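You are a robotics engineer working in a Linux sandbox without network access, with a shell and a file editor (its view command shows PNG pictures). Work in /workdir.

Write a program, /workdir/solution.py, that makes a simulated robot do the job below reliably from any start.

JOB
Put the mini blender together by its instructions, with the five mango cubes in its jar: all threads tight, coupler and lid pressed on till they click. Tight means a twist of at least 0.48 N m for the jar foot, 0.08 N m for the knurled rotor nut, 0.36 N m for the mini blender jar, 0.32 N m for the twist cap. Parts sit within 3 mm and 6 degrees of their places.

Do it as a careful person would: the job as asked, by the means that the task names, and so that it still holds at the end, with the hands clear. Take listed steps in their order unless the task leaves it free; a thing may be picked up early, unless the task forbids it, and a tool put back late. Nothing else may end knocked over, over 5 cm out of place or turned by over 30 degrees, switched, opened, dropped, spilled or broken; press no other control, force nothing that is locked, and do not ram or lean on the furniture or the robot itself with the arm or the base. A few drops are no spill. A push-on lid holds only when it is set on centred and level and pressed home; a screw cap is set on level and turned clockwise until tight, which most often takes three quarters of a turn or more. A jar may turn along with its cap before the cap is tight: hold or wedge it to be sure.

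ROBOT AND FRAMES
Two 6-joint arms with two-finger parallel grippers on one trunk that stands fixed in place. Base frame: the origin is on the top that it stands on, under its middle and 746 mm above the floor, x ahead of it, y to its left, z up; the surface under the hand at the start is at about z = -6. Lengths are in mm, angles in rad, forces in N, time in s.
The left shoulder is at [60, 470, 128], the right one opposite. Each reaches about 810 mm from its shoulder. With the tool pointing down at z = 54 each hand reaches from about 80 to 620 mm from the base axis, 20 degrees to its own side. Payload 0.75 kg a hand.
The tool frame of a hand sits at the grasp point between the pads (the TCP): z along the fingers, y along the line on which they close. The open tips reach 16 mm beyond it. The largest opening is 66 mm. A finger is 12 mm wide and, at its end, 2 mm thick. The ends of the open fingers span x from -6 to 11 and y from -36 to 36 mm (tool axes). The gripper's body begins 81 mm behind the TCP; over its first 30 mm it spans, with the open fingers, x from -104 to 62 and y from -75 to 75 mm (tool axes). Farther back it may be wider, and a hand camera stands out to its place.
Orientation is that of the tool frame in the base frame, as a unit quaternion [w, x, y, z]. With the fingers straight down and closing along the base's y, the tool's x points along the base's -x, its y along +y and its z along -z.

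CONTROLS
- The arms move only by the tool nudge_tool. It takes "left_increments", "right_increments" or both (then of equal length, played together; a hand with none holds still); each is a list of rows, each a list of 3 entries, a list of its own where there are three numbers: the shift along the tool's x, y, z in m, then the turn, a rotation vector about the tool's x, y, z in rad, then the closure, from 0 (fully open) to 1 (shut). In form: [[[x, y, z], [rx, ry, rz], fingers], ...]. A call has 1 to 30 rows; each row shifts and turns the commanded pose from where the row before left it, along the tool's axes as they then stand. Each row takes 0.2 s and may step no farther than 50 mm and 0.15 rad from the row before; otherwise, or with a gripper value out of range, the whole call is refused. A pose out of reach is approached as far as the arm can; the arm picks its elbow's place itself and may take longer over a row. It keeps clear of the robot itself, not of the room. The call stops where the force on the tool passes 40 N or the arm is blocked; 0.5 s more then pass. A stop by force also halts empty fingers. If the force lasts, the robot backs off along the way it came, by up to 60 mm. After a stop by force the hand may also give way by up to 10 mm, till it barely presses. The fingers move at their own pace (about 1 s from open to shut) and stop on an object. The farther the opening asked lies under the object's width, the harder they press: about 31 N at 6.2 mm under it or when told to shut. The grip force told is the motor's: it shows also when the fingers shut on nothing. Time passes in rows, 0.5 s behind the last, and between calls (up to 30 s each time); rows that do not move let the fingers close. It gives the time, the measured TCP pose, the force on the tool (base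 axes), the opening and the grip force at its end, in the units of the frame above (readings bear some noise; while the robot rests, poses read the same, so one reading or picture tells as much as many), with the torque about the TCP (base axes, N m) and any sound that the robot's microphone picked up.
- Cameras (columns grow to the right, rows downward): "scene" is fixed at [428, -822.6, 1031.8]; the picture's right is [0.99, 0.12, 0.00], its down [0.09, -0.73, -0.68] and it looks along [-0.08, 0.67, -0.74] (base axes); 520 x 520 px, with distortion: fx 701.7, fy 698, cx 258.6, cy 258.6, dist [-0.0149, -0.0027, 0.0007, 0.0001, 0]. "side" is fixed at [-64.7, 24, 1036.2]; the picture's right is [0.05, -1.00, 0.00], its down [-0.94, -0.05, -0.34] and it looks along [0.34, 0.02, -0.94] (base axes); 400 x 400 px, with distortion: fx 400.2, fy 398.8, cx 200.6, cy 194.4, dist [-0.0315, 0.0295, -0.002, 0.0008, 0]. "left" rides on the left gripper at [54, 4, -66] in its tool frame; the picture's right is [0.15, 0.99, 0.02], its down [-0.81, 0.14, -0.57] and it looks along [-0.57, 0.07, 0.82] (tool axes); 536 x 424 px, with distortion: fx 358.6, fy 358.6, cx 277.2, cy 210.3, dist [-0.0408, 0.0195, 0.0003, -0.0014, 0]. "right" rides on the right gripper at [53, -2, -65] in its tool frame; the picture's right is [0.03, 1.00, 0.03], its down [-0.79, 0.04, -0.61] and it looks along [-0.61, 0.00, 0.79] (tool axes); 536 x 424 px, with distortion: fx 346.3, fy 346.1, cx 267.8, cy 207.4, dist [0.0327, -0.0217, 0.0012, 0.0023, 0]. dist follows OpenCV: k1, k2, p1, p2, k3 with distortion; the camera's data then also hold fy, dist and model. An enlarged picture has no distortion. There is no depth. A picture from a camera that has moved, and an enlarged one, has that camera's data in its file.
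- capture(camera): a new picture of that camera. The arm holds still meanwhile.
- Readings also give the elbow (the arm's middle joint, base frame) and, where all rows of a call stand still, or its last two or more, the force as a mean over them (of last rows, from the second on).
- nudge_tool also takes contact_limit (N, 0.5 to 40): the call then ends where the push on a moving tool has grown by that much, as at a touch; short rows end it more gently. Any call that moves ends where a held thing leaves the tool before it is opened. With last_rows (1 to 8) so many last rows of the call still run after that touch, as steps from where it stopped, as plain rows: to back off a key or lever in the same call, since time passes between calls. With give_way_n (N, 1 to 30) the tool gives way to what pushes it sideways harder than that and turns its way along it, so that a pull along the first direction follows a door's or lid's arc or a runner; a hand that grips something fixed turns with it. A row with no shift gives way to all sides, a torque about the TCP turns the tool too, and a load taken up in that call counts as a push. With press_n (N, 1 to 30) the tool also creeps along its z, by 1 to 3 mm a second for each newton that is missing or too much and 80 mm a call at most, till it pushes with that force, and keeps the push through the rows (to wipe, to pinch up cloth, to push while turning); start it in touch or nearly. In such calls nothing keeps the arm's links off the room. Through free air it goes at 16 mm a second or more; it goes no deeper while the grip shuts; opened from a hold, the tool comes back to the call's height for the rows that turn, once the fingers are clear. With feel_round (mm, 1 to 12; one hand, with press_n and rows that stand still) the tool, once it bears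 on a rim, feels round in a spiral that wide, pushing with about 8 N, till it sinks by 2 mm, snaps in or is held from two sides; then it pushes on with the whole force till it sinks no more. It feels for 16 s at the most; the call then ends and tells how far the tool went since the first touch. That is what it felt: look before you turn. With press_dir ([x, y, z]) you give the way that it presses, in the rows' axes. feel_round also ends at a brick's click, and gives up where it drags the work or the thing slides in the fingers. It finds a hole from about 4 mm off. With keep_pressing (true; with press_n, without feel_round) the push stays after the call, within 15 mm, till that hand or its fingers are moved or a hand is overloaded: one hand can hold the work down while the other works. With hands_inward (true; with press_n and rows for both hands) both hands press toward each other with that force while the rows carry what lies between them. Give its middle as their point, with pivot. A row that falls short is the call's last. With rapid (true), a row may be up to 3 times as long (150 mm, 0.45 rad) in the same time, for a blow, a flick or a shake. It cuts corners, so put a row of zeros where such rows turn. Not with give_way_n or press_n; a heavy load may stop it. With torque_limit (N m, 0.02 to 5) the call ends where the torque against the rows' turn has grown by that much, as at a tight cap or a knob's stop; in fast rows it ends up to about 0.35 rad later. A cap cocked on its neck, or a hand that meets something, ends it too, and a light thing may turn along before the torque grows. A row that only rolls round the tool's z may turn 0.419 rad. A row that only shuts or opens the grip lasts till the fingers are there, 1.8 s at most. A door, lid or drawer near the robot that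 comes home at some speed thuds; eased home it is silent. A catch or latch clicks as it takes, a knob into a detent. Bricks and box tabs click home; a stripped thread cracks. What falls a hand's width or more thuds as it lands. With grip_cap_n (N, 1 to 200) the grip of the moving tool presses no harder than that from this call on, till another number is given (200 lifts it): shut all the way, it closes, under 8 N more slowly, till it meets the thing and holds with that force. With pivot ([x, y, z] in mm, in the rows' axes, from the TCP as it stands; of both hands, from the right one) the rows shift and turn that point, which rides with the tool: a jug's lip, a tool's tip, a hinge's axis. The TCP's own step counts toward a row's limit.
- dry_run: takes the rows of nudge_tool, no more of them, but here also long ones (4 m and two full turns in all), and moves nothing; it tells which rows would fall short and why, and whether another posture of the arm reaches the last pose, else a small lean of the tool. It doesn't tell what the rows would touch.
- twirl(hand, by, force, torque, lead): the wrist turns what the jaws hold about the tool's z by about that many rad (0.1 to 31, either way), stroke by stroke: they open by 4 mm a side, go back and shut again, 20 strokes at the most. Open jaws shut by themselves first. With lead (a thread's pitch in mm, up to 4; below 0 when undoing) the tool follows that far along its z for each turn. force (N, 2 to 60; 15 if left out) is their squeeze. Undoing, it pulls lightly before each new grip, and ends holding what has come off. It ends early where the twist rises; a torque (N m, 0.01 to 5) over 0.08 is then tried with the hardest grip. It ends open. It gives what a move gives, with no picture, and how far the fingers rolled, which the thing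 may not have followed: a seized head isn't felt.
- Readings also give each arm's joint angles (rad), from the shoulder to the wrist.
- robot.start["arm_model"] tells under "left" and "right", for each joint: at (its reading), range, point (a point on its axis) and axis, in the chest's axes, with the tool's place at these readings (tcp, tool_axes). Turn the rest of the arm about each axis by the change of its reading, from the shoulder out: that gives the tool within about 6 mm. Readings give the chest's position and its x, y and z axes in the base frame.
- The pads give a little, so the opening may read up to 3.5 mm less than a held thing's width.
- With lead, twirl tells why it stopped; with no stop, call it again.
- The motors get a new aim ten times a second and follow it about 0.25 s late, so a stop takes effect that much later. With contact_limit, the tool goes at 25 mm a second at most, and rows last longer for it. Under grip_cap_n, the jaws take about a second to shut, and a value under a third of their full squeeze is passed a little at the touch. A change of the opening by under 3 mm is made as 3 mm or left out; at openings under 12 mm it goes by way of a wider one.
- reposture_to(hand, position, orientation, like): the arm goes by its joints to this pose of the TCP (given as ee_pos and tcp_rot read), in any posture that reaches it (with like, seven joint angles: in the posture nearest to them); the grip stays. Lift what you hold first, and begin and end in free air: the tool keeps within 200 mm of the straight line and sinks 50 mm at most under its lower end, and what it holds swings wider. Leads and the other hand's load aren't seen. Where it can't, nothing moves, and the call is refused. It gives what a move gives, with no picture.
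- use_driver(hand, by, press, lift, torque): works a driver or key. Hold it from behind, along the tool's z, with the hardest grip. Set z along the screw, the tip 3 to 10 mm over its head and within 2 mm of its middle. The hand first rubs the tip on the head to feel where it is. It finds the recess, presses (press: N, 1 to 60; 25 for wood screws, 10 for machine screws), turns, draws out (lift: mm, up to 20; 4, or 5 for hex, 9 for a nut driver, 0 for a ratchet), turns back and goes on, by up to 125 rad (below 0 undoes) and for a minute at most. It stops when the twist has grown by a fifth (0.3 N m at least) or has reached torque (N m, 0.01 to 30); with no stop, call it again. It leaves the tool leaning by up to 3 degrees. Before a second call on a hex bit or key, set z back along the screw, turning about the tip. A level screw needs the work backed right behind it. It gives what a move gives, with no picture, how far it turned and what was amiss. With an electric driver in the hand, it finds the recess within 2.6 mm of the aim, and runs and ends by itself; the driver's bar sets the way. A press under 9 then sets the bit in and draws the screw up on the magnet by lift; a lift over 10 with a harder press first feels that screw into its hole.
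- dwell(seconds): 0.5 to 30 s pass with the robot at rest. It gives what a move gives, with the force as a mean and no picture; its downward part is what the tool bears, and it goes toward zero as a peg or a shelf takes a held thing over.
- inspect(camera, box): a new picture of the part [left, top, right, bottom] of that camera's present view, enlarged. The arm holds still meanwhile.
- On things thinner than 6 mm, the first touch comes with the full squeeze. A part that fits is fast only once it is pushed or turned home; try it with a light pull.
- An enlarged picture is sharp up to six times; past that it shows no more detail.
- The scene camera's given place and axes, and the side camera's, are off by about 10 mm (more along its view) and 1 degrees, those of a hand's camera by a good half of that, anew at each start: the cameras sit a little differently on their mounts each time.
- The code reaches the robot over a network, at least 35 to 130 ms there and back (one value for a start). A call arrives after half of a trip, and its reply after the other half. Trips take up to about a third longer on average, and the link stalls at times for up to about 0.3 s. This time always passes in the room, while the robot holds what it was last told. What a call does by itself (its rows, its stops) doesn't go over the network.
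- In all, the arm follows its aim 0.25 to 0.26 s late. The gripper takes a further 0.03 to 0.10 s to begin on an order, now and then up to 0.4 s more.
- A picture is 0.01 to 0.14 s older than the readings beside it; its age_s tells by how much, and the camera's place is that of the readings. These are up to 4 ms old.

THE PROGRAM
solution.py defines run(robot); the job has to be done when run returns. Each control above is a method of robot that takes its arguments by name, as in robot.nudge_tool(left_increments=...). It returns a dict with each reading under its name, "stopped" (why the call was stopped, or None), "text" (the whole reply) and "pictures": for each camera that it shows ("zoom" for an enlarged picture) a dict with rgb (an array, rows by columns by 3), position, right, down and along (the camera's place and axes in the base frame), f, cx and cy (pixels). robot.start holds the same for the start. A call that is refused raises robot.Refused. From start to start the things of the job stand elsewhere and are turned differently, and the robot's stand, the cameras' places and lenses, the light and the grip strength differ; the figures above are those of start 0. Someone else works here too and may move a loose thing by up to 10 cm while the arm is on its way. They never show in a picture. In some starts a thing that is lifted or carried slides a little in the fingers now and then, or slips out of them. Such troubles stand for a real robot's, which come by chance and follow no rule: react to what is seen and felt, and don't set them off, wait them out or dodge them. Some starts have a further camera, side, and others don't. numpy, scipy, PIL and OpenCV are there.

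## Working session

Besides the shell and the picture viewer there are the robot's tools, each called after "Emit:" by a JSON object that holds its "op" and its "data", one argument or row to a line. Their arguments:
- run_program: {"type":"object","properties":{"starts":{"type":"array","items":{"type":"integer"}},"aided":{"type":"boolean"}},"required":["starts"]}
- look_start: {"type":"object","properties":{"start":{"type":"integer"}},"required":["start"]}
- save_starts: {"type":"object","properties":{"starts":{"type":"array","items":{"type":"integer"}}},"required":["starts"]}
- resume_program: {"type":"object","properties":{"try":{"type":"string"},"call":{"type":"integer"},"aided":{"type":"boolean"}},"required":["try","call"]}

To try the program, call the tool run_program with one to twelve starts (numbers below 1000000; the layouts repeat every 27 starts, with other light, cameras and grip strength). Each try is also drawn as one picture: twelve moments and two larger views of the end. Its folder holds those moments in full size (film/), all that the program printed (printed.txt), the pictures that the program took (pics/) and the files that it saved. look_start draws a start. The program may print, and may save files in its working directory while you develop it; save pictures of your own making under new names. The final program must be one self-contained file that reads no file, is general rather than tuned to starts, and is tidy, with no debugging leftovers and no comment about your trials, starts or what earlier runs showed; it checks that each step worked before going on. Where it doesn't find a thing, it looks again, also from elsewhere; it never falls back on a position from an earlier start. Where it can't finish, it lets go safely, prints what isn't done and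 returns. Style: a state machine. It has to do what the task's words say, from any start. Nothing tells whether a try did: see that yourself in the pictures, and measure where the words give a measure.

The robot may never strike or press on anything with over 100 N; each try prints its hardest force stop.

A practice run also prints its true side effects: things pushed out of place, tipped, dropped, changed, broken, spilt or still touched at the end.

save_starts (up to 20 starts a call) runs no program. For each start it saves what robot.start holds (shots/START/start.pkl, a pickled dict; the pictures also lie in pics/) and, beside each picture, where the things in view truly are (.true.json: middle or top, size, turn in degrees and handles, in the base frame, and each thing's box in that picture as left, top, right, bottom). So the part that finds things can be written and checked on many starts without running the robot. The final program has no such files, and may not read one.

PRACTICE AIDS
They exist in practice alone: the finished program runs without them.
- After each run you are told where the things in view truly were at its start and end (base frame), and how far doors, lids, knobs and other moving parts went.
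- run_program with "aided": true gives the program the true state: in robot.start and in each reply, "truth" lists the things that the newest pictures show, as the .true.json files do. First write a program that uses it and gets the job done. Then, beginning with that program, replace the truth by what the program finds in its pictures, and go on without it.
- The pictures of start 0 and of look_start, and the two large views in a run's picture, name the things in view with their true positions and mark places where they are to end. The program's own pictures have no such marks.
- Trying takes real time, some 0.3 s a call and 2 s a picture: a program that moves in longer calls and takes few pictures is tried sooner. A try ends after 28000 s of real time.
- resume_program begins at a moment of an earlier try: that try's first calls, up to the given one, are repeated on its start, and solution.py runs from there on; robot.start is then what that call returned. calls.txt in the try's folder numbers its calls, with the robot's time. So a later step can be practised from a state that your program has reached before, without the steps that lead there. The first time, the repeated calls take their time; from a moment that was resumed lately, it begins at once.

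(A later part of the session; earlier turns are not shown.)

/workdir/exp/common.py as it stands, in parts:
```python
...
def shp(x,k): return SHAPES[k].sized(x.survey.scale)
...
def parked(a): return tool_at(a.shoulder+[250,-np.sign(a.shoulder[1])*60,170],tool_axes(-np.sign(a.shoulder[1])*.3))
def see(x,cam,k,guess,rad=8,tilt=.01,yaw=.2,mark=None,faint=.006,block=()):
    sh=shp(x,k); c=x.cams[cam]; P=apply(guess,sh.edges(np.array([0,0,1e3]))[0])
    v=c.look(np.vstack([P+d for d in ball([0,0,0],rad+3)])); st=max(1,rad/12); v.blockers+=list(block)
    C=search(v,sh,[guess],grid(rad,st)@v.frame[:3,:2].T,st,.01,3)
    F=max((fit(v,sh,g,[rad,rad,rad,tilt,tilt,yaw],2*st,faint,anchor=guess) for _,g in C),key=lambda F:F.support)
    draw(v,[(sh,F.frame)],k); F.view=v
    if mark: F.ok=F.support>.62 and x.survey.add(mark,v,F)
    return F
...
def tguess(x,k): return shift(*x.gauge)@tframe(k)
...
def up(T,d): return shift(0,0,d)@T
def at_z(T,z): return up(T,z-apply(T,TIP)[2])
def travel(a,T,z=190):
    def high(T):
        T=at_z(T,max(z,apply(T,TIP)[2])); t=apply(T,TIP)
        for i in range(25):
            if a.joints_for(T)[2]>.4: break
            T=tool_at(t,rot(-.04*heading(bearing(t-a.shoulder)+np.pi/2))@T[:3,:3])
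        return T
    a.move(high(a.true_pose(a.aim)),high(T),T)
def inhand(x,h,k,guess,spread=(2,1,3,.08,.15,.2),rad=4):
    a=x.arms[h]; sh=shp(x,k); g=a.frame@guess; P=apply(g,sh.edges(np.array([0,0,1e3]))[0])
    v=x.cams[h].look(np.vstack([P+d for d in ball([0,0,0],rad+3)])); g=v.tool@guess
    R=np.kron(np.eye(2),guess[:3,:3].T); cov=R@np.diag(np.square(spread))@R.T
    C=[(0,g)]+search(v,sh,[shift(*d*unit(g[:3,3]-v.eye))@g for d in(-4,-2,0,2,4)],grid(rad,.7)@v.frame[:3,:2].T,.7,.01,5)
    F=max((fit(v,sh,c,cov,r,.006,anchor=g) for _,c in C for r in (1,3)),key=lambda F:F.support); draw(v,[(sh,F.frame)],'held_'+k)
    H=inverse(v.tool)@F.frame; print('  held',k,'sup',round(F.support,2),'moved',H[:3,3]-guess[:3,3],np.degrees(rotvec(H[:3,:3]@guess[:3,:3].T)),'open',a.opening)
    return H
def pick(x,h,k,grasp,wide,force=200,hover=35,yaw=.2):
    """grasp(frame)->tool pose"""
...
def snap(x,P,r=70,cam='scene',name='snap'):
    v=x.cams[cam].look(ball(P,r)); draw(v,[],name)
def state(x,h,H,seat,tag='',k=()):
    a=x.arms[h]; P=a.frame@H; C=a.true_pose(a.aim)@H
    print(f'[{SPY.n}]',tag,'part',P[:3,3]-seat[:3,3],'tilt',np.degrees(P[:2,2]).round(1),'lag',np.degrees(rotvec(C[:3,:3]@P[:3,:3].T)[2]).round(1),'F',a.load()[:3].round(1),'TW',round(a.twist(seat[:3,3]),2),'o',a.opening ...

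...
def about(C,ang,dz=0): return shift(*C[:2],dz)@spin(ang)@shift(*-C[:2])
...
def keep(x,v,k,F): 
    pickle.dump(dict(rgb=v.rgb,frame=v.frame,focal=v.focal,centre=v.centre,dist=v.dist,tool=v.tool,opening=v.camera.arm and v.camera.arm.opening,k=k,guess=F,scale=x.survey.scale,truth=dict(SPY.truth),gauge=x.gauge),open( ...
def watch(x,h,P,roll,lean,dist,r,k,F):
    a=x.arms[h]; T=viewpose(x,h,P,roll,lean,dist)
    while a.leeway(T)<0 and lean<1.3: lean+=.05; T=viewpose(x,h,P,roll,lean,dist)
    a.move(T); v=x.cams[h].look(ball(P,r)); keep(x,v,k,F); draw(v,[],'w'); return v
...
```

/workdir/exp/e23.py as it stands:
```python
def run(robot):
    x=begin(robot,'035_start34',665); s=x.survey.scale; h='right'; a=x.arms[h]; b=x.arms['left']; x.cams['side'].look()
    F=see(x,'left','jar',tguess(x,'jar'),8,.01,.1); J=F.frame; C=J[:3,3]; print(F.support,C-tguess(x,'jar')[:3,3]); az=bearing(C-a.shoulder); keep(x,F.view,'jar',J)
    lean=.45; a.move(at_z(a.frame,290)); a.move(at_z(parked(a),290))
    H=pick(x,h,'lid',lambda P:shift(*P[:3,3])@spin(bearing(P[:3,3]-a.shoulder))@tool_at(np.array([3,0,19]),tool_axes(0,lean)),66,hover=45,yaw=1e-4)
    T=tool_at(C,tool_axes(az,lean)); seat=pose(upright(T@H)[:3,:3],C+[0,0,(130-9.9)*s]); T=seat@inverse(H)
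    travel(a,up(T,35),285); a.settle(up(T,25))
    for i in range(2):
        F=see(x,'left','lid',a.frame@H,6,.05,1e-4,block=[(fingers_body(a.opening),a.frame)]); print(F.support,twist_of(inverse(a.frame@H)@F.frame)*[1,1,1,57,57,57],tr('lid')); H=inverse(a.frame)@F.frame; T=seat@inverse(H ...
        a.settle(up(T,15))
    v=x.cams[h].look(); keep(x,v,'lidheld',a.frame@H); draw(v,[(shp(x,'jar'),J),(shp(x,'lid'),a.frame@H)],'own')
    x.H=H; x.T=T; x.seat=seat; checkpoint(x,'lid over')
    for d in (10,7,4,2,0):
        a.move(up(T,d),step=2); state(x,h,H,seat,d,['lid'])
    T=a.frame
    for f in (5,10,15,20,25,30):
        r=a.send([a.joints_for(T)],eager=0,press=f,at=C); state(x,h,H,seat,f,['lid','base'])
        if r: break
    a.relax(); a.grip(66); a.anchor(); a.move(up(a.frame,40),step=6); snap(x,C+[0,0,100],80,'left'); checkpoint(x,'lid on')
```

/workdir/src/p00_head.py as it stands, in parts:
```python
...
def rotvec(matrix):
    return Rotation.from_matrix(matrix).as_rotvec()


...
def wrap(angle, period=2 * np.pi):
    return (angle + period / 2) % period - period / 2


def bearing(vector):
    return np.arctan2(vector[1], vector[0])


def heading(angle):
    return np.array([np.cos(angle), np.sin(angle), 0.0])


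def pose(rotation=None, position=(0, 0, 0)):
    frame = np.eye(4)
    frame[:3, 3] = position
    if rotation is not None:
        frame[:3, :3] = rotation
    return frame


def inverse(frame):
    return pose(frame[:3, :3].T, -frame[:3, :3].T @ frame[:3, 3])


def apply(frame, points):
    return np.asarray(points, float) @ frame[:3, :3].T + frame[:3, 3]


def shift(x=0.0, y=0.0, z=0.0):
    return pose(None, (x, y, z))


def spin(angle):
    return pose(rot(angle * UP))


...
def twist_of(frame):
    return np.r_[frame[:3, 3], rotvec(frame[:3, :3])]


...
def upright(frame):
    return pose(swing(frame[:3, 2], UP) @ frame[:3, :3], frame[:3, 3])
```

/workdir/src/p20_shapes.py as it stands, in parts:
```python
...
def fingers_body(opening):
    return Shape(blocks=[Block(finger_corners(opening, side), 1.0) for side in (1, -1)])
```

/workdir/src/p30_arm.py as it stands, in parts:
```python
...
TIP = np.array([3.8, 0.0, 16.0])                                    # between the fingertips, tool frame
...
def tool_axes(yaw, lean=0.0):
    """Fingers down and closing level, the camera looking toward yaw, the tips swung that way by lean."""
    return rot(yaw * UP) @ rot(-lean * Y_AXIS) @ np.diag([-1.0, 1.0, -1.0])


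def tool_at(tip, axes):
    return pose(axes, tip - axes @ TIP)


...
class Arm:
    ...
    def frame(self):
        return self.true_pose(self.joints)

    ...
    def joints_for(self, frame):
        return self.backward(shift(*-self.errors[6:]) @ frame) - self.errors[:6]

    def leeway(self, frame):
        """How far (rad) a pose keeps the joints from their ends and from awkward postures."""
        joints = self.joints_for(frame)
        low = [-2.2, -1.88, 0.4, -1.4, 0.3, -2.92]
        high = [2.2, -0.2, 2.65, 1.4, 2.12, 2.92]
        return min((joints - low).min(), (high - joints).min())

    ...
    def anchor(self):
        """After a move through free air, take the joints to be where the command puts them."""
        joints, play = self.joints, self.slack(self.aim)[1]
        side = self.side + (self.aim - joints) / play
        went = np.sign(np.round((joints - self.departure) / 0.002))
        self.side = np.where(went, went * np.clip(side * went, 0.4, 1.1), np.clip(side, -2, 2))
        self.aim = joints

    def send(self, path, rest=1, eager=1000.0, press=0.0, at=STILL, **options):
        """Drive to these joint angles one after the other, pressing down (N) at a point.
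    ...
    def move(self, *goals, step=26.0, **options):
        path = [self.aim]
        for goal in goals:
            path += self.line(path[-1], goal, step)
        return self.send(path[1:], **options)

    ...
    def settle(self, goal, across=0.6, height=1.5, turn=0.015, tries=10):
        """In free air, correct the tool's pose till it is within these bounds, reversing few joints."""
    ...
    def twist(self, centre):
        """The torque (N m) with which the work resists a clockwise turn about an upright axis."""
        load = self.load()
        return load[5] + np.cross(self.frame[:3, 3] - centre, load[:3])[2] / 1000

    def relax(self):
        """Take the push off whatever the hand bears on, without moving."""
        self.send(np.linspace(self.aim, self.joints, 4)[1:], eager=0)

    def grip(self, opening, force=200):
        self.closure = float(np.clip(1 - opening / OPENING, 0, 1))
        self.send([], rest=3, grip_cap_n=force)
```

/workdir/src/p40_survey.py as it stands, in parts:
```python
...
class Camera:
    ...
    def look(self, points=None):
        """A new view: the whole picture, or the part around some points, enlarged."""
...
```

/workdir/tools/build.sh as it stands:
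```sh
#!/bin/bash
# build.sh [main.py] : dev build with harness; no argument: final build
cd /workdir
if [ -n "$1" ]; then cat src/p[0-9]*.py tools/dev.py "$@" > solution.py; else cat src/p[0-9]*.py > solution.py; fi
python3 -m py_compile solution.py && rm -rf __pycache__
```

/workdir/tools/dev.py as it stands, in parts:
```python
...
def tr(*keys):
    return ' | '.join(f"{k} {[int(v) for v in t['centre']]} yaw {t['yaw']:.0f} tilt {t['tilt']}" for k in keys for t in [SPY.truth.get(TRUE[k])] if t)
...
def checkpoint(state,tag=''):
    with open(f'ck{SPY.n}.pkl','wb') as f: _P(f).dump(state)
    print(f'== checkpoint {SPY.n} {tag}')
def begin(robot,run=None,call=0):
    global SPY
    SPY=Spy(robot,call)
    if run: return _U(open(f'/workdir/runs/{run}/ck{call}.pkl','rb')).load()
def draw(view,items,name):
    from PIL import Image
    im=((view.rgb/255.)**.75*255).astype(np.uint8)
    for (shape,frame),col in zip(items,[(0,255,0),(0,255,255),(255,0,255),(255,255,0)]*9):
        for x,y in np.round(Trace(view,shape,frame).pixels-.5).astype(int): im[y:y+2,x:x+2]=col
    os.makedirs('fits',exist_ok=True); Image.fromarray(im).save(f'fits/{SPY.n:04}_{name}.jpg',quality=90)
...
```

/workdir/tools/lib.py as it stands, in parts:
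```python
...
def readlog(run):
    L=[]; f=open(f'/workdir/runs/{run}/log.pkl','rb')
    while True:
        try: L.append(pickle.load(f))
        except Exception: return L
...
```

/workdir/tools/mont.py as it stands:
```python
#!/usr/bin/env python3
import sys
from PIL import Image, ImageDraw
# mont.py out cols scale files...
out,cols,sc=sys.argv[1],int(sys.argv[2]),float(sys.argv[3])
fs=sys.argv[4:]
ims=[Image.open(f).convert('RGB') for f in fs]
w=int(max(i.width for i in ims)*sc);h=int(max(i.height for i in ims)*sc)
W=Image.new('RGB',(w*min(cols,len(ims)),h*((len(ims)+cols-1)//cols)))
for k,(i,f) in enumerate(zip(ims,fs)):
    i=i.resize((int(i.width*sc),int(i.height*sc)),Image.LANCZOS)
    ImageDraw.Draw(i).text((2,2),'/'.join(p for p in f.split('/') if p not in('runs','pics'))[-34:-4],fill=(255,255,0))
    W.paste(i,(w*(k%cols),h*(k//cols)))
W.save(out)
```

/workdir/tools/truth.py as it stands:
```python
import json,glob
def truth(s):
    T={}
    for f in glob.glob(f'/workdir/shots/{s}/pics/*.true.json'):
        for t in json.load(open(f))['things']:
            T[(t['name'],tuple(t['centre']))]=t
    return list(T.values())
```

Emit:
{"op": "resume_program", "data": {
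  "try": "035_start34",
  "call": 665,
  "aided": true
}}

```text
start 34: the program ran to its end; ended at 1216 s after 57 calls; force stops 1, the hardest at 41 N; side effects: none; picture: runs/036_start34/film.png
truly, at the start (base frame, mm): mini blender base middle [294.0, -11.0, 39.0], turned 177.0 degrees; four-winged rotor middle [276.0, 337.0, 2.0], turned 75.0 degrees; sealing ring middle [427.0, 283.0, 20.0], turned 52.0 degrees; mango cube middle [159.0, -295.0, 12.0], turned 159.0 degrees; mango cube middle [176.0, -244.0, 12.0], turned -73.0 degrees; mango cube middle [216.0, -302.0, 12.0], turned 142.0 degrees; mango cube middle [225.0, -244.0, 12.0], turned -2.0 degrees; mango cube middle [54.0, -276.0, 1.0], turned -156.0 degrees; drive coupler middle [250.0, 180.0, 2.0], turned -131.0 degrees; jar foot middle [408.0, 184.0, 19.0], turned -74.0 degrees; knurled rotor nut middle [263.0, 254.0, 2.0], turned -76.0 degrees; mini blender jar middle [354.0, -190.0, 60.0], turned 122.0 degrees; mini blender lid middle [209.0, -168.0, 10.0], turned 120.0 degrees; twist cap middle [342.0, -320.0, 8.0], turned 164.0 degrees; mini blender leaflet middle [547.0, -38.0, 114.0], turned -99.0 degrees; blender jar tray middle [263.0, -228.0, -3.0], turned -95.0 degrees
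truly, at the end (base frame, mm): mini blender base middle [274.0, -4.0, 39.0], turned 115.0 degrees; four-winged rotor middle [274.0, -4.0, 111.0], turned 65.0 degrees; sealing ring middle [274.0, -5.0, 102.0], turned -32.0 degrees; mango cube middle [163.0, -294.0, 12.0], turned 160.0 degrees; mango cube middle [288.0, 13.0, 132.0], turned -119.0 degrees; mango cube middle [218.0, -298.0, 12.0], turned 142.0 degrees; mango cube middle [264.0, 14.0, 115.0], turned -58.0 degrees; mango cube middle [290.0, -19.0, 130.0], turned 158.0 degrees; jar foot middle [274.0, -4.0, 101.0], turned 110.0 degrees; knurled rotor nut middle [274.0, -4.0, 127.0], turned -95.0 degrees; mini blender jar middle [272.0, -23.0, 170.0], turned -96.0 degrees; mini blender lid middle [279.0, -11.0, 249.0], turned 134.0 degrees; twist cap middle [343.0, -319.0, 8.0], turned 164.0 degrees; mini blender leaflet middle [547.0, -38.0, 114.0], turned -99.0 degrees; blender parts tray middle [341.0, 243.0, 4.0], turned -103.0 degrees; blender jar tray middle [263.0, -227.0, -3.0], turned -95.0 degrees
0.42285633956374236 [-3.07 -1.87 -2.76]
   [668] nudge_tool:  {'right hand out of reach, approached as far as the arm can': 'row 1 (row 1: the arm is stretched; short by 11.0 mm and 0.0 rad)'}
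pick lid sup 0.64 [ 0.08 -1.53 -1.71] leeway 0.56
   [684] nudge_tool: stopped in row 2 (right hand): the force on the tool passed its limit at 41 N (the readings are from after the stop); the commanded pose is now the measured one 
  miss [ -2.13   0.88 -10.68]
  gripped 53.0 33.2 [  1.59  -1.02 -11.59]
  held lid sup 0.55 moved [-0.92  0.54 -4.97] [-0.87  0.83  2.8 ] open 53.0
0.4670753802493071 [ 0.94 -2.58 -3.52 -1.19  0.14  0.  ] lid [273, -8, 268] yaw 131 tilt 13
0.4448746945361747 [ 1.76  2.18  1.52 -0.3   0.01  0.  ] lid [272, -9, 263] yaw 131 tilt 12
== checkpoint 707 lid over
[708] 10 part [ 2.35  0.48 10.95] tilt [-0.4 -0. ] lag 0.2 F [0.4 0.9 1.2] TW 0.01 o 53.0 lid [277, -9, 256] yaw 130 tilt 12
[709] 7 part [ 2.13  0.56 10.19] tilt [-0.7 -0.3] lag 0.2 F [0.7 0.9 2.7] TW 0.02 o 53.0 lid [277, -9, 256] yaw 130 tilt 12
[710] 4 part [ 1.98  0.6  10.38] tilt [-0.9 -0.7] lag 0.1 F [1.  0.4 0.2] TW -0.01 o 53.0 lid [277, -9, 256] yaw 131 tilt 12
[711] 2 part [ 1.98  0.6  10.38] tilt [-0.9 -0.7] lag 0.1 F [0.3 0.8 4. ] TW 0.02 o 53.0 lid [277, -9, 256] yaw 131 tilt 12
[712] 0 part [ 2.15  0.52 10.58] tilt [-1.1 -1. ] lag 0.0 F [-0.6  1.4  5.7] TW 0.05 o 53.0 lid [276, -9, 256] yaw 131 tilt 13
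[713] 5 part [ 2.07  0.68 10.55] tilt [-1.2 -1. ] lag -0.1 F [0.  0.6 1.9] TW 0.06 o 53.0 lid [276, -9, 256] yaw 131 tilt 13 | base [274, -4, 39] yaw 116 tilt 0
[714] 10 part [1.45 0.42 9.86] tilt [-1.6 -0.7] lag -0.7 F [-0.7  1.3  8. ] TW 0.05 o 53.0 lid [276, -9, 255] yaw 132 tilt 12 | base [274, -4, 39] yaw 116 tilt 0
[715] 15 part [ 4.17 -2.06  6.33] tilt [-1.9 -0.1] lag -1.1 F [-0.2  1.2 11.7] TW 0.13 o 53.0 lid [278, -12, 252] yaw 132 tilt 6 | base [274, -5, 40] yaw 116 tilt 1
[716] 20 part [ 6.18 -5.02  3.36] tilt [-1.8  0.7] lag -1.0 F [ 0.3 -0.1 11.4] TW 0.17 o 53.0 lid [280, -15, 249] yaw 133 tilt 3 | base [275, -6, 41] yaw 116 tilt 2
[717] 25 part [ 6.45 -6.15  2.27] tilt [-2.1  1. ] lag -1.3 F [ 0.6 -0.  16. ] TW 0.18 o 53.0 lid [280, -16, 248] yaw 134 tilt 4 | base [275, -6, 41] yaw 116 tilt 3
[718] 30 part [ 6.64 -6.4   2.2 ] tilt [-2.1  1.2] lag -1.2 F [ 0.5  0.2 22.8] TW 0.15 o 53.0 lid [280, -16, 248] yaw 133 tilt 4 | base [275, -6, 41] yaw 116 tilt 3
== checkpoint 722 lid on
```

```bash
cd /workdir && ls runs/036_start34/fits && tools/mont.py /tmp/m.png 3 0.75 $(ls runs/036_start34/fits/* | head -6); python3 - <<'E'
exec(open('/workdir/tools/lib.py').read())
for n,name,k,r in readlog('036_start34'):
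    if 665<n<690 and 'right_opening' in r: print(n,name,r['time_s'],r['right_ee_pos'],r['right_opening'],r['right_wrist_force'],len(k['right_increments']),r['right_joint angles'])
E
```

```text
0667_jar.jpg
0671_lid.jpg
0673_lid.jpg
0688_held_lid.jpg
0692_lid.jpg
0698_lid.jpg
0707_own.jpg
0722_snap.jpg
668 nudge_tool 1152.0 [287.5, 4.4, 318.7] 66.0 [-3.5, -6.9, -4.2] 3 [1.136, 0.651, 0.0, 0.278, -0.035, 1.925, -0.03]
669 nudge_tool 1156.0 [322.3, -392.9, 321.1] 66.0 [7.2, 2.5, 4.9] 17 [0.321, -0.195, 0.0, 1.475, -0.051, 1.932, 0.01]
670 nudge_tool 1160.7 [294.2, 25.7, 318.8] 66.0 [0.0, -0.1, 3.8] 20 [1.143, 0.567, 0.0, 0.469, -0.04, 1.702, -0.007]
672 nudge_tool 1162.2 [294.2, 25.7, 318.8] 66.0 [0.2, 0.6, 4.0] 4 [1.143, 0.567, 0.0, 0.469, -0.04, 1.702, -0.007]
674 nudge_tool 1163.8 [294.2, 25.7, 318.8] 66.0 [0.6, 1.7, 3.7] 4 [1.143, 0.567, 0.0, 0.469, -0.04, 1.702, -0.007]
675 nudge_tool 1165.4 [273.7, -27.8, 254.3] 66.0 [4.7, 10.3, 8.8] 5 [1.14, 0.208, 0.0, 1.258, -0.049, 1.302, 0.024]
676 nudge_tool 1166.4 [284.0, -12.9, 270.5] 66.0 [-5.7, -10.4, -5.7] 2 [1.136, 0.286, 0.0, 1.094, -0.056, 1.389, 0.009]
677 nudge_tool 1167.4 [287.3, -6.7, 281.8] 66.0 [-5.7, -11.0, -6.8] 2 [1.136, 0.316, 0.0, 1.012, -0.058, 1.428, 0.009]
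678 nudge_tool 1168.4 [288.4, -4.6, 285.3] 66.0 [-4.9, -11.9, -7.8] 2 [1.136, 0.33, 0.0, 0.981, -0.058, 1.447, 0.007]
679 nudge_tool 1170.6 [288.7, -4.5, 263.7] 65.9 [5.6, 10.0, 11.8] 8 [1.136, 0.283, 0.0, 1.134, -0.059, 1.307, 0.023]
680 nudge_tool 1171.6 [289.3, -4.2, 262.2] 65.8 [2.5, 4.7, 19.1] 2 [1.134, 0.276, 0.0, 1.15, -0.059, 1.285, 0.031]
681 nudge_tool 1172.6 [289.4, -5.6, 261.6] 65.6 [-0.4, -7.0, 22.1] 2 [1.134, 0.276, 0.0, 1.15, -0.061, 1.293, 0.031]
682 nudge_tool 1173.7 [289.5, -5.8, 261.3] 65.6 [-5.4, -17.1, 23.0] 2 [1.133, 0.279, 0.0, 1.147, -0.058, 1.297, 0.031]
683 nudge_tool 1174.7 [289.7, -5.9, 260.6] 65.6 [-5.8, -19.1, 26.6] 2 [1.133, 0.283, 0.0, 1.141, -0.058, 1.306, 0.031]
684 nudge_tool 1175.9 [289.8, -5.6, 260.4] 65.9 [-1.1, -4.2, -0.5] 2 [1.133, 0.283, 0.0, 1.141, -0.056, 1.304, 0.028]
685 nudge_tool 1177.3 [286.1, -3.6, 261.3] 53.0 [-1.3, 0.7, 2.9] 3 [1.14, 0.283, 0.0, 1.14, -0.058, 1.304, 0.033]
686 nudge_tool 1178.5 [286.2, -3.7, 261.3] 53.0 [-2.5, 0.4, 2.4] 3 [1.141, 0.283, 0.0, 1.14, -0.059, 1.304, 0.033]
687 nudge_tool 1180.3 [287.5, -5.7, 306.4] 53.0 [-5.8, -11.9, -9.0] 6 [1.14, 0.332, 0.0, 0.909, -0.063, 1.494, 0.026]
689 nudge_tool 1182.2 [284.5, -12.2, 297.6] 53.0 [6.2, 14.0, 6.4] 5 [1.148, 0.26, 0.0, 1.058, -0.087, 1.386, 0.028]
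```

View /tmp/m.png

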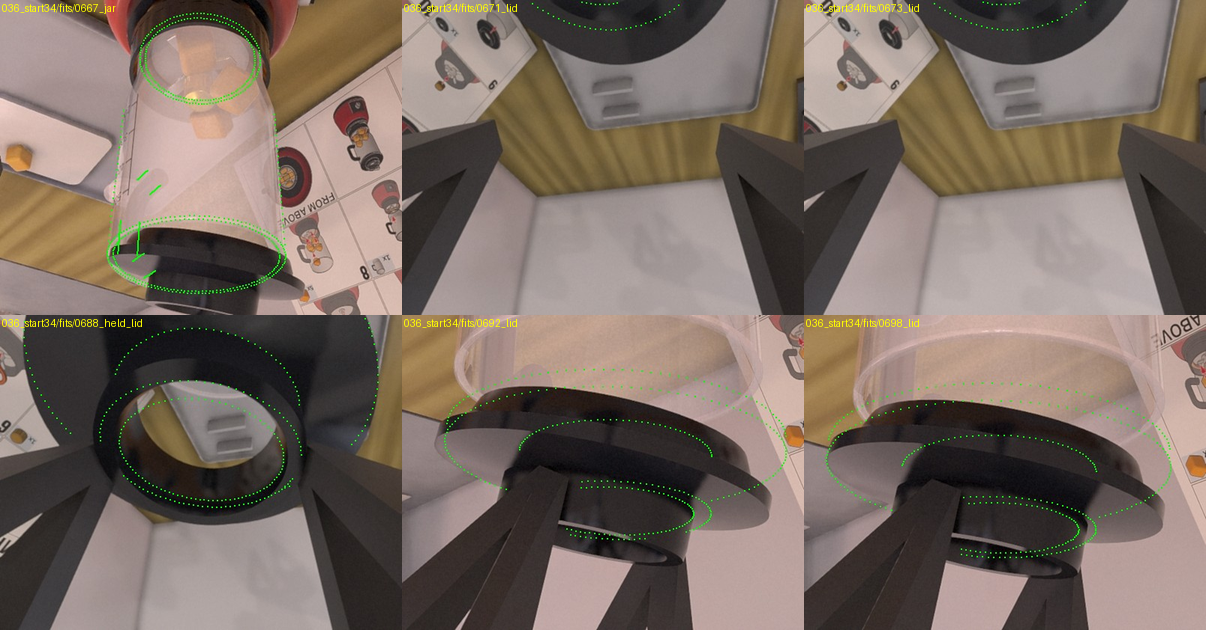

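```bash
cd /workdir && sed -i "s/'035_start34',665/'034_start34',611/" exp/e23.py && sed -i "s/^    T=tool_at(C,tool_axes(az,lean)); seat/    a.send([],rest=4)\n    if a.opening<50:\n        a.grip(66); x.cams['side'].look(); H=pick(x,h,'lid',lambda P:shift(*P[:3,3])@spin(bearing(P[:3,3]-a.shoulder))@tool_at(np.array([3,0,19]),tool_axes(0,lean)),66,hover=45,yaw=1e-4)\n&/" exp/e23.py && tools/build.sh exp/common.py exp/e23.py
```

```text
(no output)
```

Emit:
{"op": "resume_program", "data": {
  "try": "034_start34",
  "call": 611,
  "aided": true
}}

```text
start 34: the program ran to its end; ended at 1145 s after 47 calls; force stops 0; side effects: none; picture: runs/037_start34/film.png
truly, at the start (base frame, mm): mini blender base middle [294.0, -11.0, 39.0], turned 177.0 degrees; four-winged rotor middle [276.0, 337.0, 2.0], turned 75.0 degrees; sealing ring middle [427.0, 283.0, 20.0], turned 52.0 degrees; mango cube middle [159.0, -295.0, 12.0], turned 159.0 degrees; mango cube middle [176.0, -244.0, 12.0], turned -73.0 degrees; mango cube middle [216.0, -302.0, 12.0], turned 142.0 degrees; mango cube middle [225.0, -244.0, 12.0], turned -2.0 degrees; mango cube middle [54.0, -276.0, 1.0], turned -156.0 degrees; drive coupler middle [250.0, 180.0, 2.0], turned -131.0 degrees; jar foot middle [408.0, 184.0, 19.0], turned -74.0 degrees; knurled rotor nut middle [263.0, 254.0, 2.0], turned -76.0 degrees; mini blender jar middle [354.0, -190.0, 60.0], turned 122.0 degrees; mini blender lid middle [209.0, -168.0, 10.0], turned 120.0 degrees; twist cap middle [342.0, -320.0, 8.0], turned 164.0 degrees; mini blender leaflet middle [547.0, -38.0, 114.0], turned -99.0 degrees; blender jar tray middle [263.0, -228.0, -3.0], turned -95.0 degrees
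truly, at the end (base frame, mm): mini blender base middle [273.0, -4.0, 39.0], turned 117.0 degrees; four-winged rotor middle [273.0, -4.0, 111.0], turned 66.0 degrees; sealing ring middle [273.0, -5.0, 102.0], turned -31.0 degrees; mango cube middle [163.0, -294.0, 12.0], turned 160.0 degrees; mango cube middle [288.0, 13.0, 132.0], turned -119.0 degrees; mango cube middle [218.0, -298.0, 12.0], turned 142.0 degrees; mango cube middle [262.0, 13.0, 115.0], turned -55.0 degrees; mango cube middle [290.0, -18.0, 130.0], turned 158.0 degrees; jar foot middle [273.0, -4.0, 101.0], turned 111.0 degrees; knurled rotor nut middle [273.0, -4.0, 127.0], turned -94.0 degrees; mini blender jar middle [272.0, -23.0, 170.0], turned -95.0 degrees; mini blender lid middle [273.0, -4.0, 241.0], turned 122.0 degrees; twist cap middle [343.0, -319.0, 8.0], turned 164.0 degrees; mini blender leaflet middle [547.0, -38.0, 114.0], turned -99.0 degrees; blender parts tray middle [341.0, 243.0, 4.0], turned -103.0 degrees; blender jar tray middle [263.0, -226.0, -3.0], turned -95.0 degrees
0.5688585297797812 [-3.63 -0.74 -1.66]
pick lid sup 0.95 [-0.01 -1.39 -0.3 ] leeway 0.05
  miss [ 0.15 -0.45 -0.22]
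  gripped 53.3 32.9 [-0.48 -1.59 -1.53]
  held lid sup 0.89 moved [-0.09  0.05  1.37] [-0.09  0.25  0.28] open 53.3
0.827765445281092 [-0.82  1.24 -0.16 -0.25 -0.19 -0.  ] lid [273, -5, 265] yaw 122 tilt 0
0.8471462795545602 [-0.12 -0.18  0.2  -0.06 -0.03  0.  ] lid [274, -4, 256] yaw 121 tilt 0
== checkpoint 643 lid over
[644] 10 part [-0.46  0.18 10.43] tilt [0.1 0.1] lag 0.1 F [0.8 0.9 0.5] TW 0.01 o 53.3 lid [273, -3, 251] yaw 121 tilt 0
[645] 7 part [-0.74  0.08  7.23] tilt [0.1 0.1] lag 0.1 F [0.2 1.2 0.5] TW 0.01 o 53.3 lid [273, -4, 248] yaw 121 tilt 0
[646] 4 part [0.03 0.37 5.57] tilt [ 0.  -0.1] lag 0.2 F [-0.3  1.4  1.5] TW -0.04 o 53.3 lid [274, -3, 246] yaw 121 tilt 0
[647] 2 part [0.28 0.02 2.43] tilt [0.3 0. ] lag -0.3 F [0.  1.3 0.8] TW -0.01 o 53.3 lid [274, -4, 243] yaw 122 tilt 0
[648] 0 part [ 0.28 -0.01  2.03] tilt [ 0.1 -0.1] lag -0.1 F [0.2 1.1 1.5] TW 0.03 o 53.3 lid [274, -4, 242] yaw 122 tilt 0
[649] 5 part [-0.19 -0.92  1.7 ] tilt [0.1 0.1] lag -0.3 F [0.  0.1 0.7] TW -0.01 o 53.3 lid [274, -5, 242] yaw 122 tilt 0 | base [274, -4, 39] yaw 116 tilt 0
[650] 10 part [-0.19 -1.12  1.71] tilt [0.1 0.1] lag -0.3 F [0.8 0.  6. ] TW 0.01 o 53.3 lid [273, -5, 242] yaw 122 tilt 0 | base [274, -4, 39] yaw 116 tilt 0
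[651] 15 part [-0.19 -1.22  1.71] tilt [0.1 0.1] lag -0.3 F [-0.2  1.2 14. ] TW 0.04 o 53.3 lid [273, -5, 242] yaw 122 tilt 0 | base [274, -4, 39] yaw 116 tilt 0
[652] 20 part [-0.2  -1.47  1.76] tilt [0.  0.2] lag -0.2 F [ 1.   0.3 16.8] TW 0.05 o 53.3 lid [273, -5, 242] yaw 122 tilt 0 | base [274, -4, 39] yaw 116 tilt 0
   [653] nudge_tool:  {'heard': 'snap'}
[653] 25 part [-0.31 -2.    1.17] tilt [0.1 0.2] lag -0.3 F [-0.1  0.1 18.7] TW -0.0 o 53.4 lid [273, -5, 241] yaw 122 tilt 0 | base [273, -4, 39] yaw 116 tilt 0
[654] 30 part [-0.4  -2.11  1.18] tilt [0.1 0.2] lag -0.4 F [ 0.4  0.3 24.6] TW 0.05 o 53.3 lid [273, -5, 241] yaw 122 tilt 0 | base [273, -4, 39] yaw 116 tilt 0
== checkpoint 658 lid on
```

```bash
cd /workdir
cat > exp/e24.py <<'E'
def run(robot):
    x=begin(robot,'037_start34',658); s=x.survey.scale; h='right'; a=x.arms[h]; b=x.arms['left']; x.cams['side'].look()
    L=tguess(x,'lid'); az=bearing(L[:3,3]-a.shoulder); lean=.5
    travel(a,at_z(parked(a),290),290)
    v=watch(x,'left',L[:3,3]+[0,0,35],0,.6,240,60,'lid',L)
    F=see(x,'left','lid',L,8,.01,1e-4); L=F.frame; C=L[:3,3]; print(F.support,C-tguess(x,'lid')[:3,3])
    def grasp(P):
        z=bearing(P[:3,3]-a.shoulder); return shift(*P[:3,3])@spin(z+wrap(bearing(P[:3,0])-z,np.pi))@tool_at(np.array([3,0,17.5]),tool_axes(0,lean))
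    H=pick(x,h,'cap',grasp,30,hover=45); v=x.cams[h].look(); keep(x,v,'capheld',a.frame@H)
    for yaw in np.arange(1.5,0,-.05):
        T=tool_at(C,tool_axes(az+yaw,lean)); seat=pose(upright(T@H)[:3,:3],C+[0,0,(30.8-10.3)*s]); T=seat@inverse(H)
        if a.leeway(up(T,30))>0: break
    print('yaw',yaw); travel(a,up(T,30),300); a.settle(up(T,20))
    for i in range(2):
        F=see(x,'left','cap',a.frame@H,5,.05,.05,block=[(fingers_body(a.opening),a.frame)]); print(F.support,twist_of(inverse(a.frame@H)@F.frame)*[1,1,1,57,57,57],tr('cap')); keep(x,F.view,'cap',F.frame)
        if i==0: H=inhand(x,h,'cap',H); T=seat@inverse(H)
        a.settle(up(T,14))
    v=x.cams[h].look(); keep(x,v,'capover',a.frame@H); draw(v,[(shp(x,'lid'),L),(shp(x,'cap'),a.frame@H)],'own')
    x.H=H; x.T=T; x.seat=seat; checkpoint(x,'cap over')
    for d in (10,7,4,2,0):
        a.move(up(T,d),step=2); state(x,h,H,seat,d,['cap'])
    snap(x,C+[0,0,30],50,'left'); checkpoint(x,'cap on')
E
tools/build.sh exp/common.py exp/e24.py
```

```text
(no output)
```

Emit:
{"op": "resume_program", "data": {
  "try": "037_start34",
  "call": 658,
  "aided": true
}}

```text
start 34: the program ran to its end; ended at 1190 s after 32 calls; force stops 0; side effects: mb cap is still touched; picture: runs/038_start34/film.png
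truly, at the start (base frame, mm): mini blender base middle [294.0, -11.0, 39.0], turned 177.0 degrees; four-winged rotor middle [276.0, 337.0, 2.0], turned 75.0 degrees; sealing ring middle [427.0, 283.0, 20.0], turned 52.0 degrees; mango cube middle [159.0, -295.0, 12.0], turned 159.0 degrees; mango cube middle [176.0, -244.0, 12.0], turned -73.0 degrees; mango cube middle [216.0, -302.0, 12.0], turned 142.0 degrees; mango cube middle [225.0, -244.0, 12.0], turned -2.0 degrees; mango cube middle [54.0, -276.0, 1.0], turned -156.0 degrees; drive coupler middle [250.0, 180.0, 2.0], turned -131.0 degrees; jar foot middle [408.0, 184.0, 19.0], turned -74.0 degrees; knurled rotor nut middle [263.0, 254.0, 2.0], turned -76.0 degrees; mini blender jar middle [354.0, -190.0, 60.0], turned 122.0 degrees; mini blender lid middle [209.0, -168.0, 10.0], turned 120.0 degrees; twist cap middle [342.0, -320.0, 8.0], turned 164.0 degrees; mini blender leaflet middle [547.0, -38.0, 114.0], turned -99.0 degrees; blender jar tray middle [263.0, -228.0, -3.0], turned -95.0 degrees
truly, at the end (base frame, mm): mini blender base middle [273.0, -4.0, 39.0], turned 117.0 degrees; four-winged rotor middle [273.0, -4.0, 111.0], turned 66.0 degrees; sealing ring middle [273.0, -5.0, 102.0], turned -31.0 degrees; mango cube middle [163.0, -294.0, 12.0], turned 160.0 degrees; mango cube middle [288.0, 13.0, 132.0], turned -119.0 degrees; mango cube middle [218.0, -298.0, 12.0], turned 142.0 degrees; mango cube middle [262.0, 13.0, 115.0], turned -55.0 degrees; mango cube middle [290.0, -18.0, 130.0], turned 159.0 degrees; jar foot middle [273.0, -4.0, 101.0], turned 111.0 degrees; knurled rotor nut middle [273.0, -4.0, 127.0], turned -94.0 degrees; mini blender jar middle [272.0, -23.0,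 170.0], turned -95.0 degrees; mini blender lid middle [273.0, -4.0, 241.0], turned 122.0 degrees; twist cap middle [273.0, -6.0, 264.0], turned -71.0 degrees; mini blender leaflet middle [547.0, -38.0, 114.0], turned -99.0 degrees; blender jar tray middle [263.0, -226.0, -3.0], turned -95.0 degrees; blender parts tray middle [341.0, 243.0, 4.0], turned -103.0 degrees
0.9039753600496861 [-3.61 -1.64 -1.24]
pick cap sup 0.81 [ 0.82 -0.08 -0.38] leeway 0.35
  miss [-0.11  0.18 -0.06]
  gripped 7.6 33.1 [-0.17  0.26 -0.  ]
  held cap sup 0.6 moved [-1.16 -0.    0.64] [ 0.19 -5.09  0.18] open 7.6
yaw 0.7999999999999994
0.5452392102512498 [ 7.25 -0.88 -4.73 -0.77  0.2   1.17] cap [272, -5, 278] yaw -70 tilt 4
  held cap sup 0.68 moved [1.66 0.08 2.66] [-0.86  4.73  0.19] open 7.6
0.5837977238421593 [-2.2  -1.83  0.98  0.61 -3.22 -0.14] cap [273, -6, 275] yaw -71 tilt 0
== checkpoint 684 cap over
[685] 10 part [-0.56 -0.92  9.48] tilt [-0.2  0. ] lag -0.2 F [ 0.5  0.8 -0.5] TW -0.05 o 7.6 cap [272, -7, 270] yaw -70 tilt 0
[686] 7 part [-0.19 -0.29  6.48] tilt [-0.2  0. ] lag -0.1 F [ 0.5  0.7 -0.5] TW -0.02 o 7.6 cap [273, -6, 267] yaw -70 tilt 0
[687] 4 part [-0.31 -0.37  5.77] tilt [-0.3 -0.3] lag -0.3 F [0.3 1.  0.8] TW -0.02 o 7.6 cap [273, -6, 266] yaw -70 tilt 1
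[688] 2 part [0.03 0.18 5.  ] tilt [-0.4 -0.4] lag -0.1 F [-0.3  1.4  1.2] TW 0.02 o 7.6 cap [273, -6, 265] yaw -70 tilt 1
[689] 0 part [0.16 0.78 3.59] tilt [-0.4 -0.7] lag 0.2 F [-0.3  1.4  2. ] TW -0.02 o 7.6 cap [273, -6, 264] yaw -71 tilt 1
== checkpoint 690 cap on
```

```bash
cd /workdir && ls runs/038_start34/fits && tools/mont.py /tmp/m.png 3 0.9 $(ls runs/038_start34/fits/* | tail -8 | grep -v 0677)
```

```text
0662_w.jpg
0663_lid.jpg
0665_cap.jpg
0673_held_cap.jpg
0679_cap.jpg
0680_held_cap.jpg
0683_cap.jpg
0684_own.jpg
0690_snap.jpg
```

View /tmp/m.png

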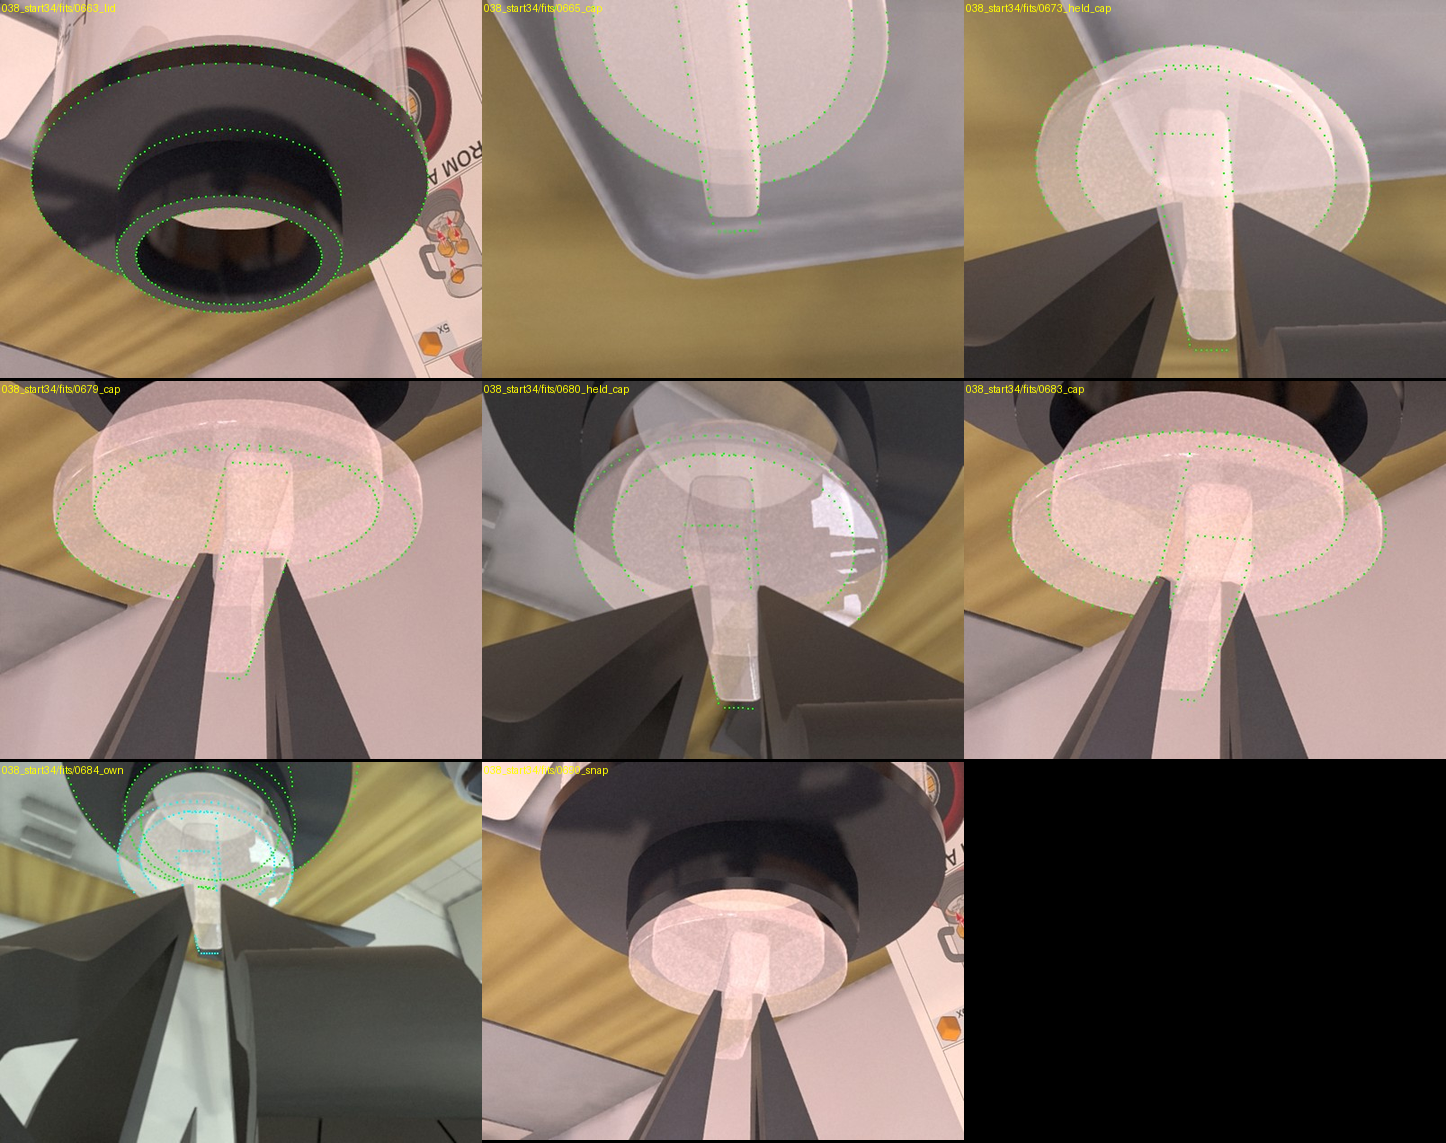

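```bash
cd /workdir && cat > exp/e25.py <<'E'
def run(robot):
    x=begin(robot,'038_start34',690); s=x.survey.scale; h='right'; a=x.arms[h]; H,T,seat=x.H,x.T,x.seat; C=seat[:3,3]; x.cams['side'].look(); lean=.5
    T=a.frame; a.send([a.joints_for(T)],eager=0,press=10,at=C); state(x,h,H,seat,'press',['cap']); az=bearing(C-a.shoulder); total=0
    for k in range(5):
        G=[]
        for t in range(4,321,4):
            if a.leeway(about(C,-np.radians(t))@T)<0: break
            G.append(about(C,-np.radians(t))@T)
        r=a.move(*G,press=10,at=C,torque_limit=.3); total-=np.degrees(rotvec(a.frame[:3,:3]@T[:3,:3].T)[2]); state(x,h,H,seat,round(total),['cap','lid','base'])
        if r:
            checkpoint(x,'stop'); T=a.frame
            for t in range(0,30,3):
                a.move(about(C,-np.radians(t))@T,press=10,at=C); state(x,h,H,seat,t,['cap','lid','base'])
                if a.twist(C)>.7: break
        P=a.frame@H; a.relax(); a.grip(a.opening+14); a.anchor(); a.move(up(a.frame,18),step=4)
        if r: break
        best=None
        for q in range(-4,5):
            yaw=bearing(P[:3,0])+q*np.pi/2; T=tool_at(np.r_[C[:2],P[2,3]+17]+3*heading(yaw),tool_axes(yaw,lean))
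            if a.leeway(up(T,18))>0 and (best is None or wrap(yaw-az)>best[0]): best=(wrap(yaw-az),q,T)
        T=best[2]; a.closure=1-(60 if best[1]%2 else 26)/66; a.move(up(tool_at(apply(T,TIP),tool_axes(az,lean)),18),up(T,18)); a.settle(up(T,15),1); a.move(T,step=5); a.settle(T,tries=3); a.grip(0); a.send([],rest=2); T=a.frame; H=inverse(T)@P; print('regrip',best[:2],a.opening)
        a.send([a.joints],eager=0,press=10,at=C)
    a.move(up(a.frame,10)@shift(0,0,-40)); snap(x,C+[0,0,30],50,'left'); checkpoint(x,'cap turned')
E
tools/build.sh exp/common.py exp/e25.py
```

```text
(no output)
```

Emit:
{"op": "resume_program", "data": {
  "try": "038_start34",
  "call": 690,
  "aided": true
}}

```text
start 34: the program ran to its end; ended at 1215 s after 18 calls; force stops 0; side effects: none; picture: runs/039_start34/film.png
truly, at the start (base frame, mm): mini blender base middle [294.0, -11.0, 39.0], turned 177.0 degrees; four-winged rotor middle [276.0, 337.0, 2.0], turned 75.0 degrees; sealing ring middle [427.0, 283.0, 20.0], turned 52.0 degrees; mango cube middle [159.0, -295.0, 12.0], turned 159.0 degrees; mango cube middle [176.0, -244.0, 12.0], turned -73.0 degrees; mango cube middle [216.0, -302.0, 12.0], turned 142.0 degrees; mango cube middle [225.0, -244.0, 12.0], turned -2.0 degrees; mango cube middle [54.0, -276.0, 1.0], turned -156.0 degrees; drive coupler middle [250.0, 180.0, 2.0], turned -131.0 degrees; jar foot middle [408.0, 184.0, 19.0], turned -74.0 degrees; knurled rotor nut middle [263.0, 254.0, 2.0], turned -76.0 degrees; mini blender jar middle [354.0, -190.0, 60.0], turned 122.0 degrees; mini blender lid middle [209.0, -168.0, 10.0], turned 120.0 degrees; twist cap middle [342.0, -320.0, 8.0], turned 164.0 degrees; mini blender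 leaflet middle [547.0, -38.0, 114.0], turned -99.0 degrees; blender jar tray middle [263.0, -228.0, -3.0], turned -95.0 degrees
truly, at the end (base frame, mm): mini blender base middle [274.0, -5.0, 39.0], turned 115.0 degrees; four-winged rotor middle [274.0, -6.0, 111.0], turned 65.0 degrees; sealing ring middle [274.0, -6.0, 102.0], turned -33.0 degrees; mango cube middle [163.0, -294.0, 12.0], turned 160.0 degrees; mango cube middle [288.0, 12.0, 132.0], turned -120.0 degrees; mango cube middle [218.0, -298.0, 12.0], turned 142.0 degrees; mango cube middle [264.0, 12.0, 114.0], turned -50.0 degrees; mango cube middle [283.0, -24.0, 113.0], turned -126.0 degrees; jar foot middle [274.0, -5.0, 101.0], turned 110.0 degrees; knurled rotor nut middle [274.0, -5.0, 127.0], turned -96.0 degrees; mini blender jar middle [272.0, -24.0, 170.0], turned -97.0 degrees; mini blender lid middle [274.0, -5.0, 241.0], turned 84.0 degrees; twist cap middle [274.0, -5.0, 261.0], turned 180.0 degrees; mini blender leaflet middle [547.0, -38.0, 114.0], turned -99.0 degrees; blender jar tray middle [263.0, -226.0, -3.0], turned -95.0 degrees; blender parts tray middle [341.0, 243.0, 4.0], turned -103.0 degrees
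[692] press part [ 0.04 -0.49 -2.03] tilt [-0.4 -0.3] lag 0.1 F [-0.1  1.3  5.1] TW -0.0 o 7.6 cap [273, -6, 262] yaw -71 tilt 0
   [693] nudge_tool: stopped in row 23 (right hand): the torque grew by the amount asked; the commanded pose is now the measured one 
[693] 87 part [ 1.65 -0.   -3.45] tilt [-0.7  1.9] lag 0.0 F [-1.4  1.   5.4] TW -0.03 o 7.7 cap [274, -5, 261] yaw -156 tilt 0 | lid [274, -5, 241] yaw 109 tilt 0 | base [274, -5, 39] yaw 116 tilt 0
== checkpoint 693 stop
[694] 0 part [ 1.67 -0.17 -3.31] tilt [-0.8  1.7] lag -0.2 F [-0.6  0.7 14.5] TW 0.01 o 7.7 cap [274, -5, 260] yaw -156 tilt 0 | lid [274, -5, 241] yaw 109 tilt 0 | base [274, -5, 39] yaw 115 tilt 0
[695] 3 part [ 1.65 -0.39 -3.25] tilt [-0.9  1.7] lag -1.4 F [ 1.5 -0.8  9.8] TW 0.27 o 7.7 cap [274, -5, 260] yaw -157 tilt 0 | lid [274, -5, 241] yaw 108 tilt 0 | base [274, -5, 39] yaw 115 tilt 0
[696] 6 part [ 1.48 -0.52 -3.27] tilt [-0.4  1.8] lag -1.5 F [ 1.5 -0.8  7.9] TW 0.31 o 7.8 cap [274, -5, 260] yaw -160 tilt 0 | lid [274, -5, 241] yaw 105 tilt 0 | base [274, -5, 39] yaw 115 tilt 0
[697] 9 part [ 1.6  -0.62 -3.25] tilt [-0.6  2. ] lag -1.7 F [ 0.4 -0.6  9.4] TW 0.35 o 7.8 cap [274, -5, 260] yaw -162 tilt 0 | lid [274, -5, 241] yaw 103 tilt 0 | base [274, -5, 39] yaw 115 tilt 0
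[698] 12 part [ 1.63 -0.6  -3.32] tilt [-0.7  2.1] lag -1.7 F [ 1.4 -0.7  9.8] TW 0.37 o 7.9 cap [274, -5, 260] yaw -165 tilt 0 | lid [274, -5, 241] yaw 100 tilt 0 | base [274, -5, 39] yaw 115 tilt 0
[699] 15 part [ 1.53 -0.68 -3.31] tilt [-0.3  2.2] lag -1.6 F [ 0.9 -0.5  7.5] TW 0.29 o 7.9 cap [274, -5, 260] yaw -168 tilt 0 | lid [274, -5, 241] yaw 97 tilt 0 | base [274, -5, 39] yaw 115 tilt 0
[700] 18 part [ 1.48 -0.53 -3.32] tilt [-0.3  2. ] lag -2.1 F [ 1.7 -0.7  8.8] TW 0.44 o 7.9 cap [274, -5, 260] yaw -171 tilt 0 | lid [274, -5, 241] yaw 94 tilt 0 | base [274, -5, 39] yaw 115 tilt 0
[701] 21 part [ 1.48 -0.69 -3.26] tilt [0.  2.1] lag -1.8 F [ 1.1 -0.5  8.4] TW 0.35 o 7.9 cap [274, -5, 260] yaw -174 tilt 0 | lid [274, -5, 241] yaw 91 tilt 0 | base [274, -5, 39] yaw 115 tilt 0
[702] 24 part [ 1.45 -0.65 -3.17] tilt [0. 2.] lag -1.8 F [ 1.3 -0.6  9.5] TW 0.34 o 7.9 cap [274, -5, 260] yaw -177 tilt 0 | lid [274, -5, 241] yaw 88 tilt 0 | base [274, -5, 39] yaw 115 tilt 0
[703] 27 part [ 1.52 -0.61 -3.33] tilt [0.1 1.9] lag -1.9 F [ 1.7 -0.6  9.4] TW 0.38 o 7.9 cap [274, -5, 260] yaw -180 tilt 0 | lid [274, -5, 241] yaw 85 tilt 0 | base [274, -5, 39] yaw 115 tilt 0
== checkpoint 708 cap turned
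```

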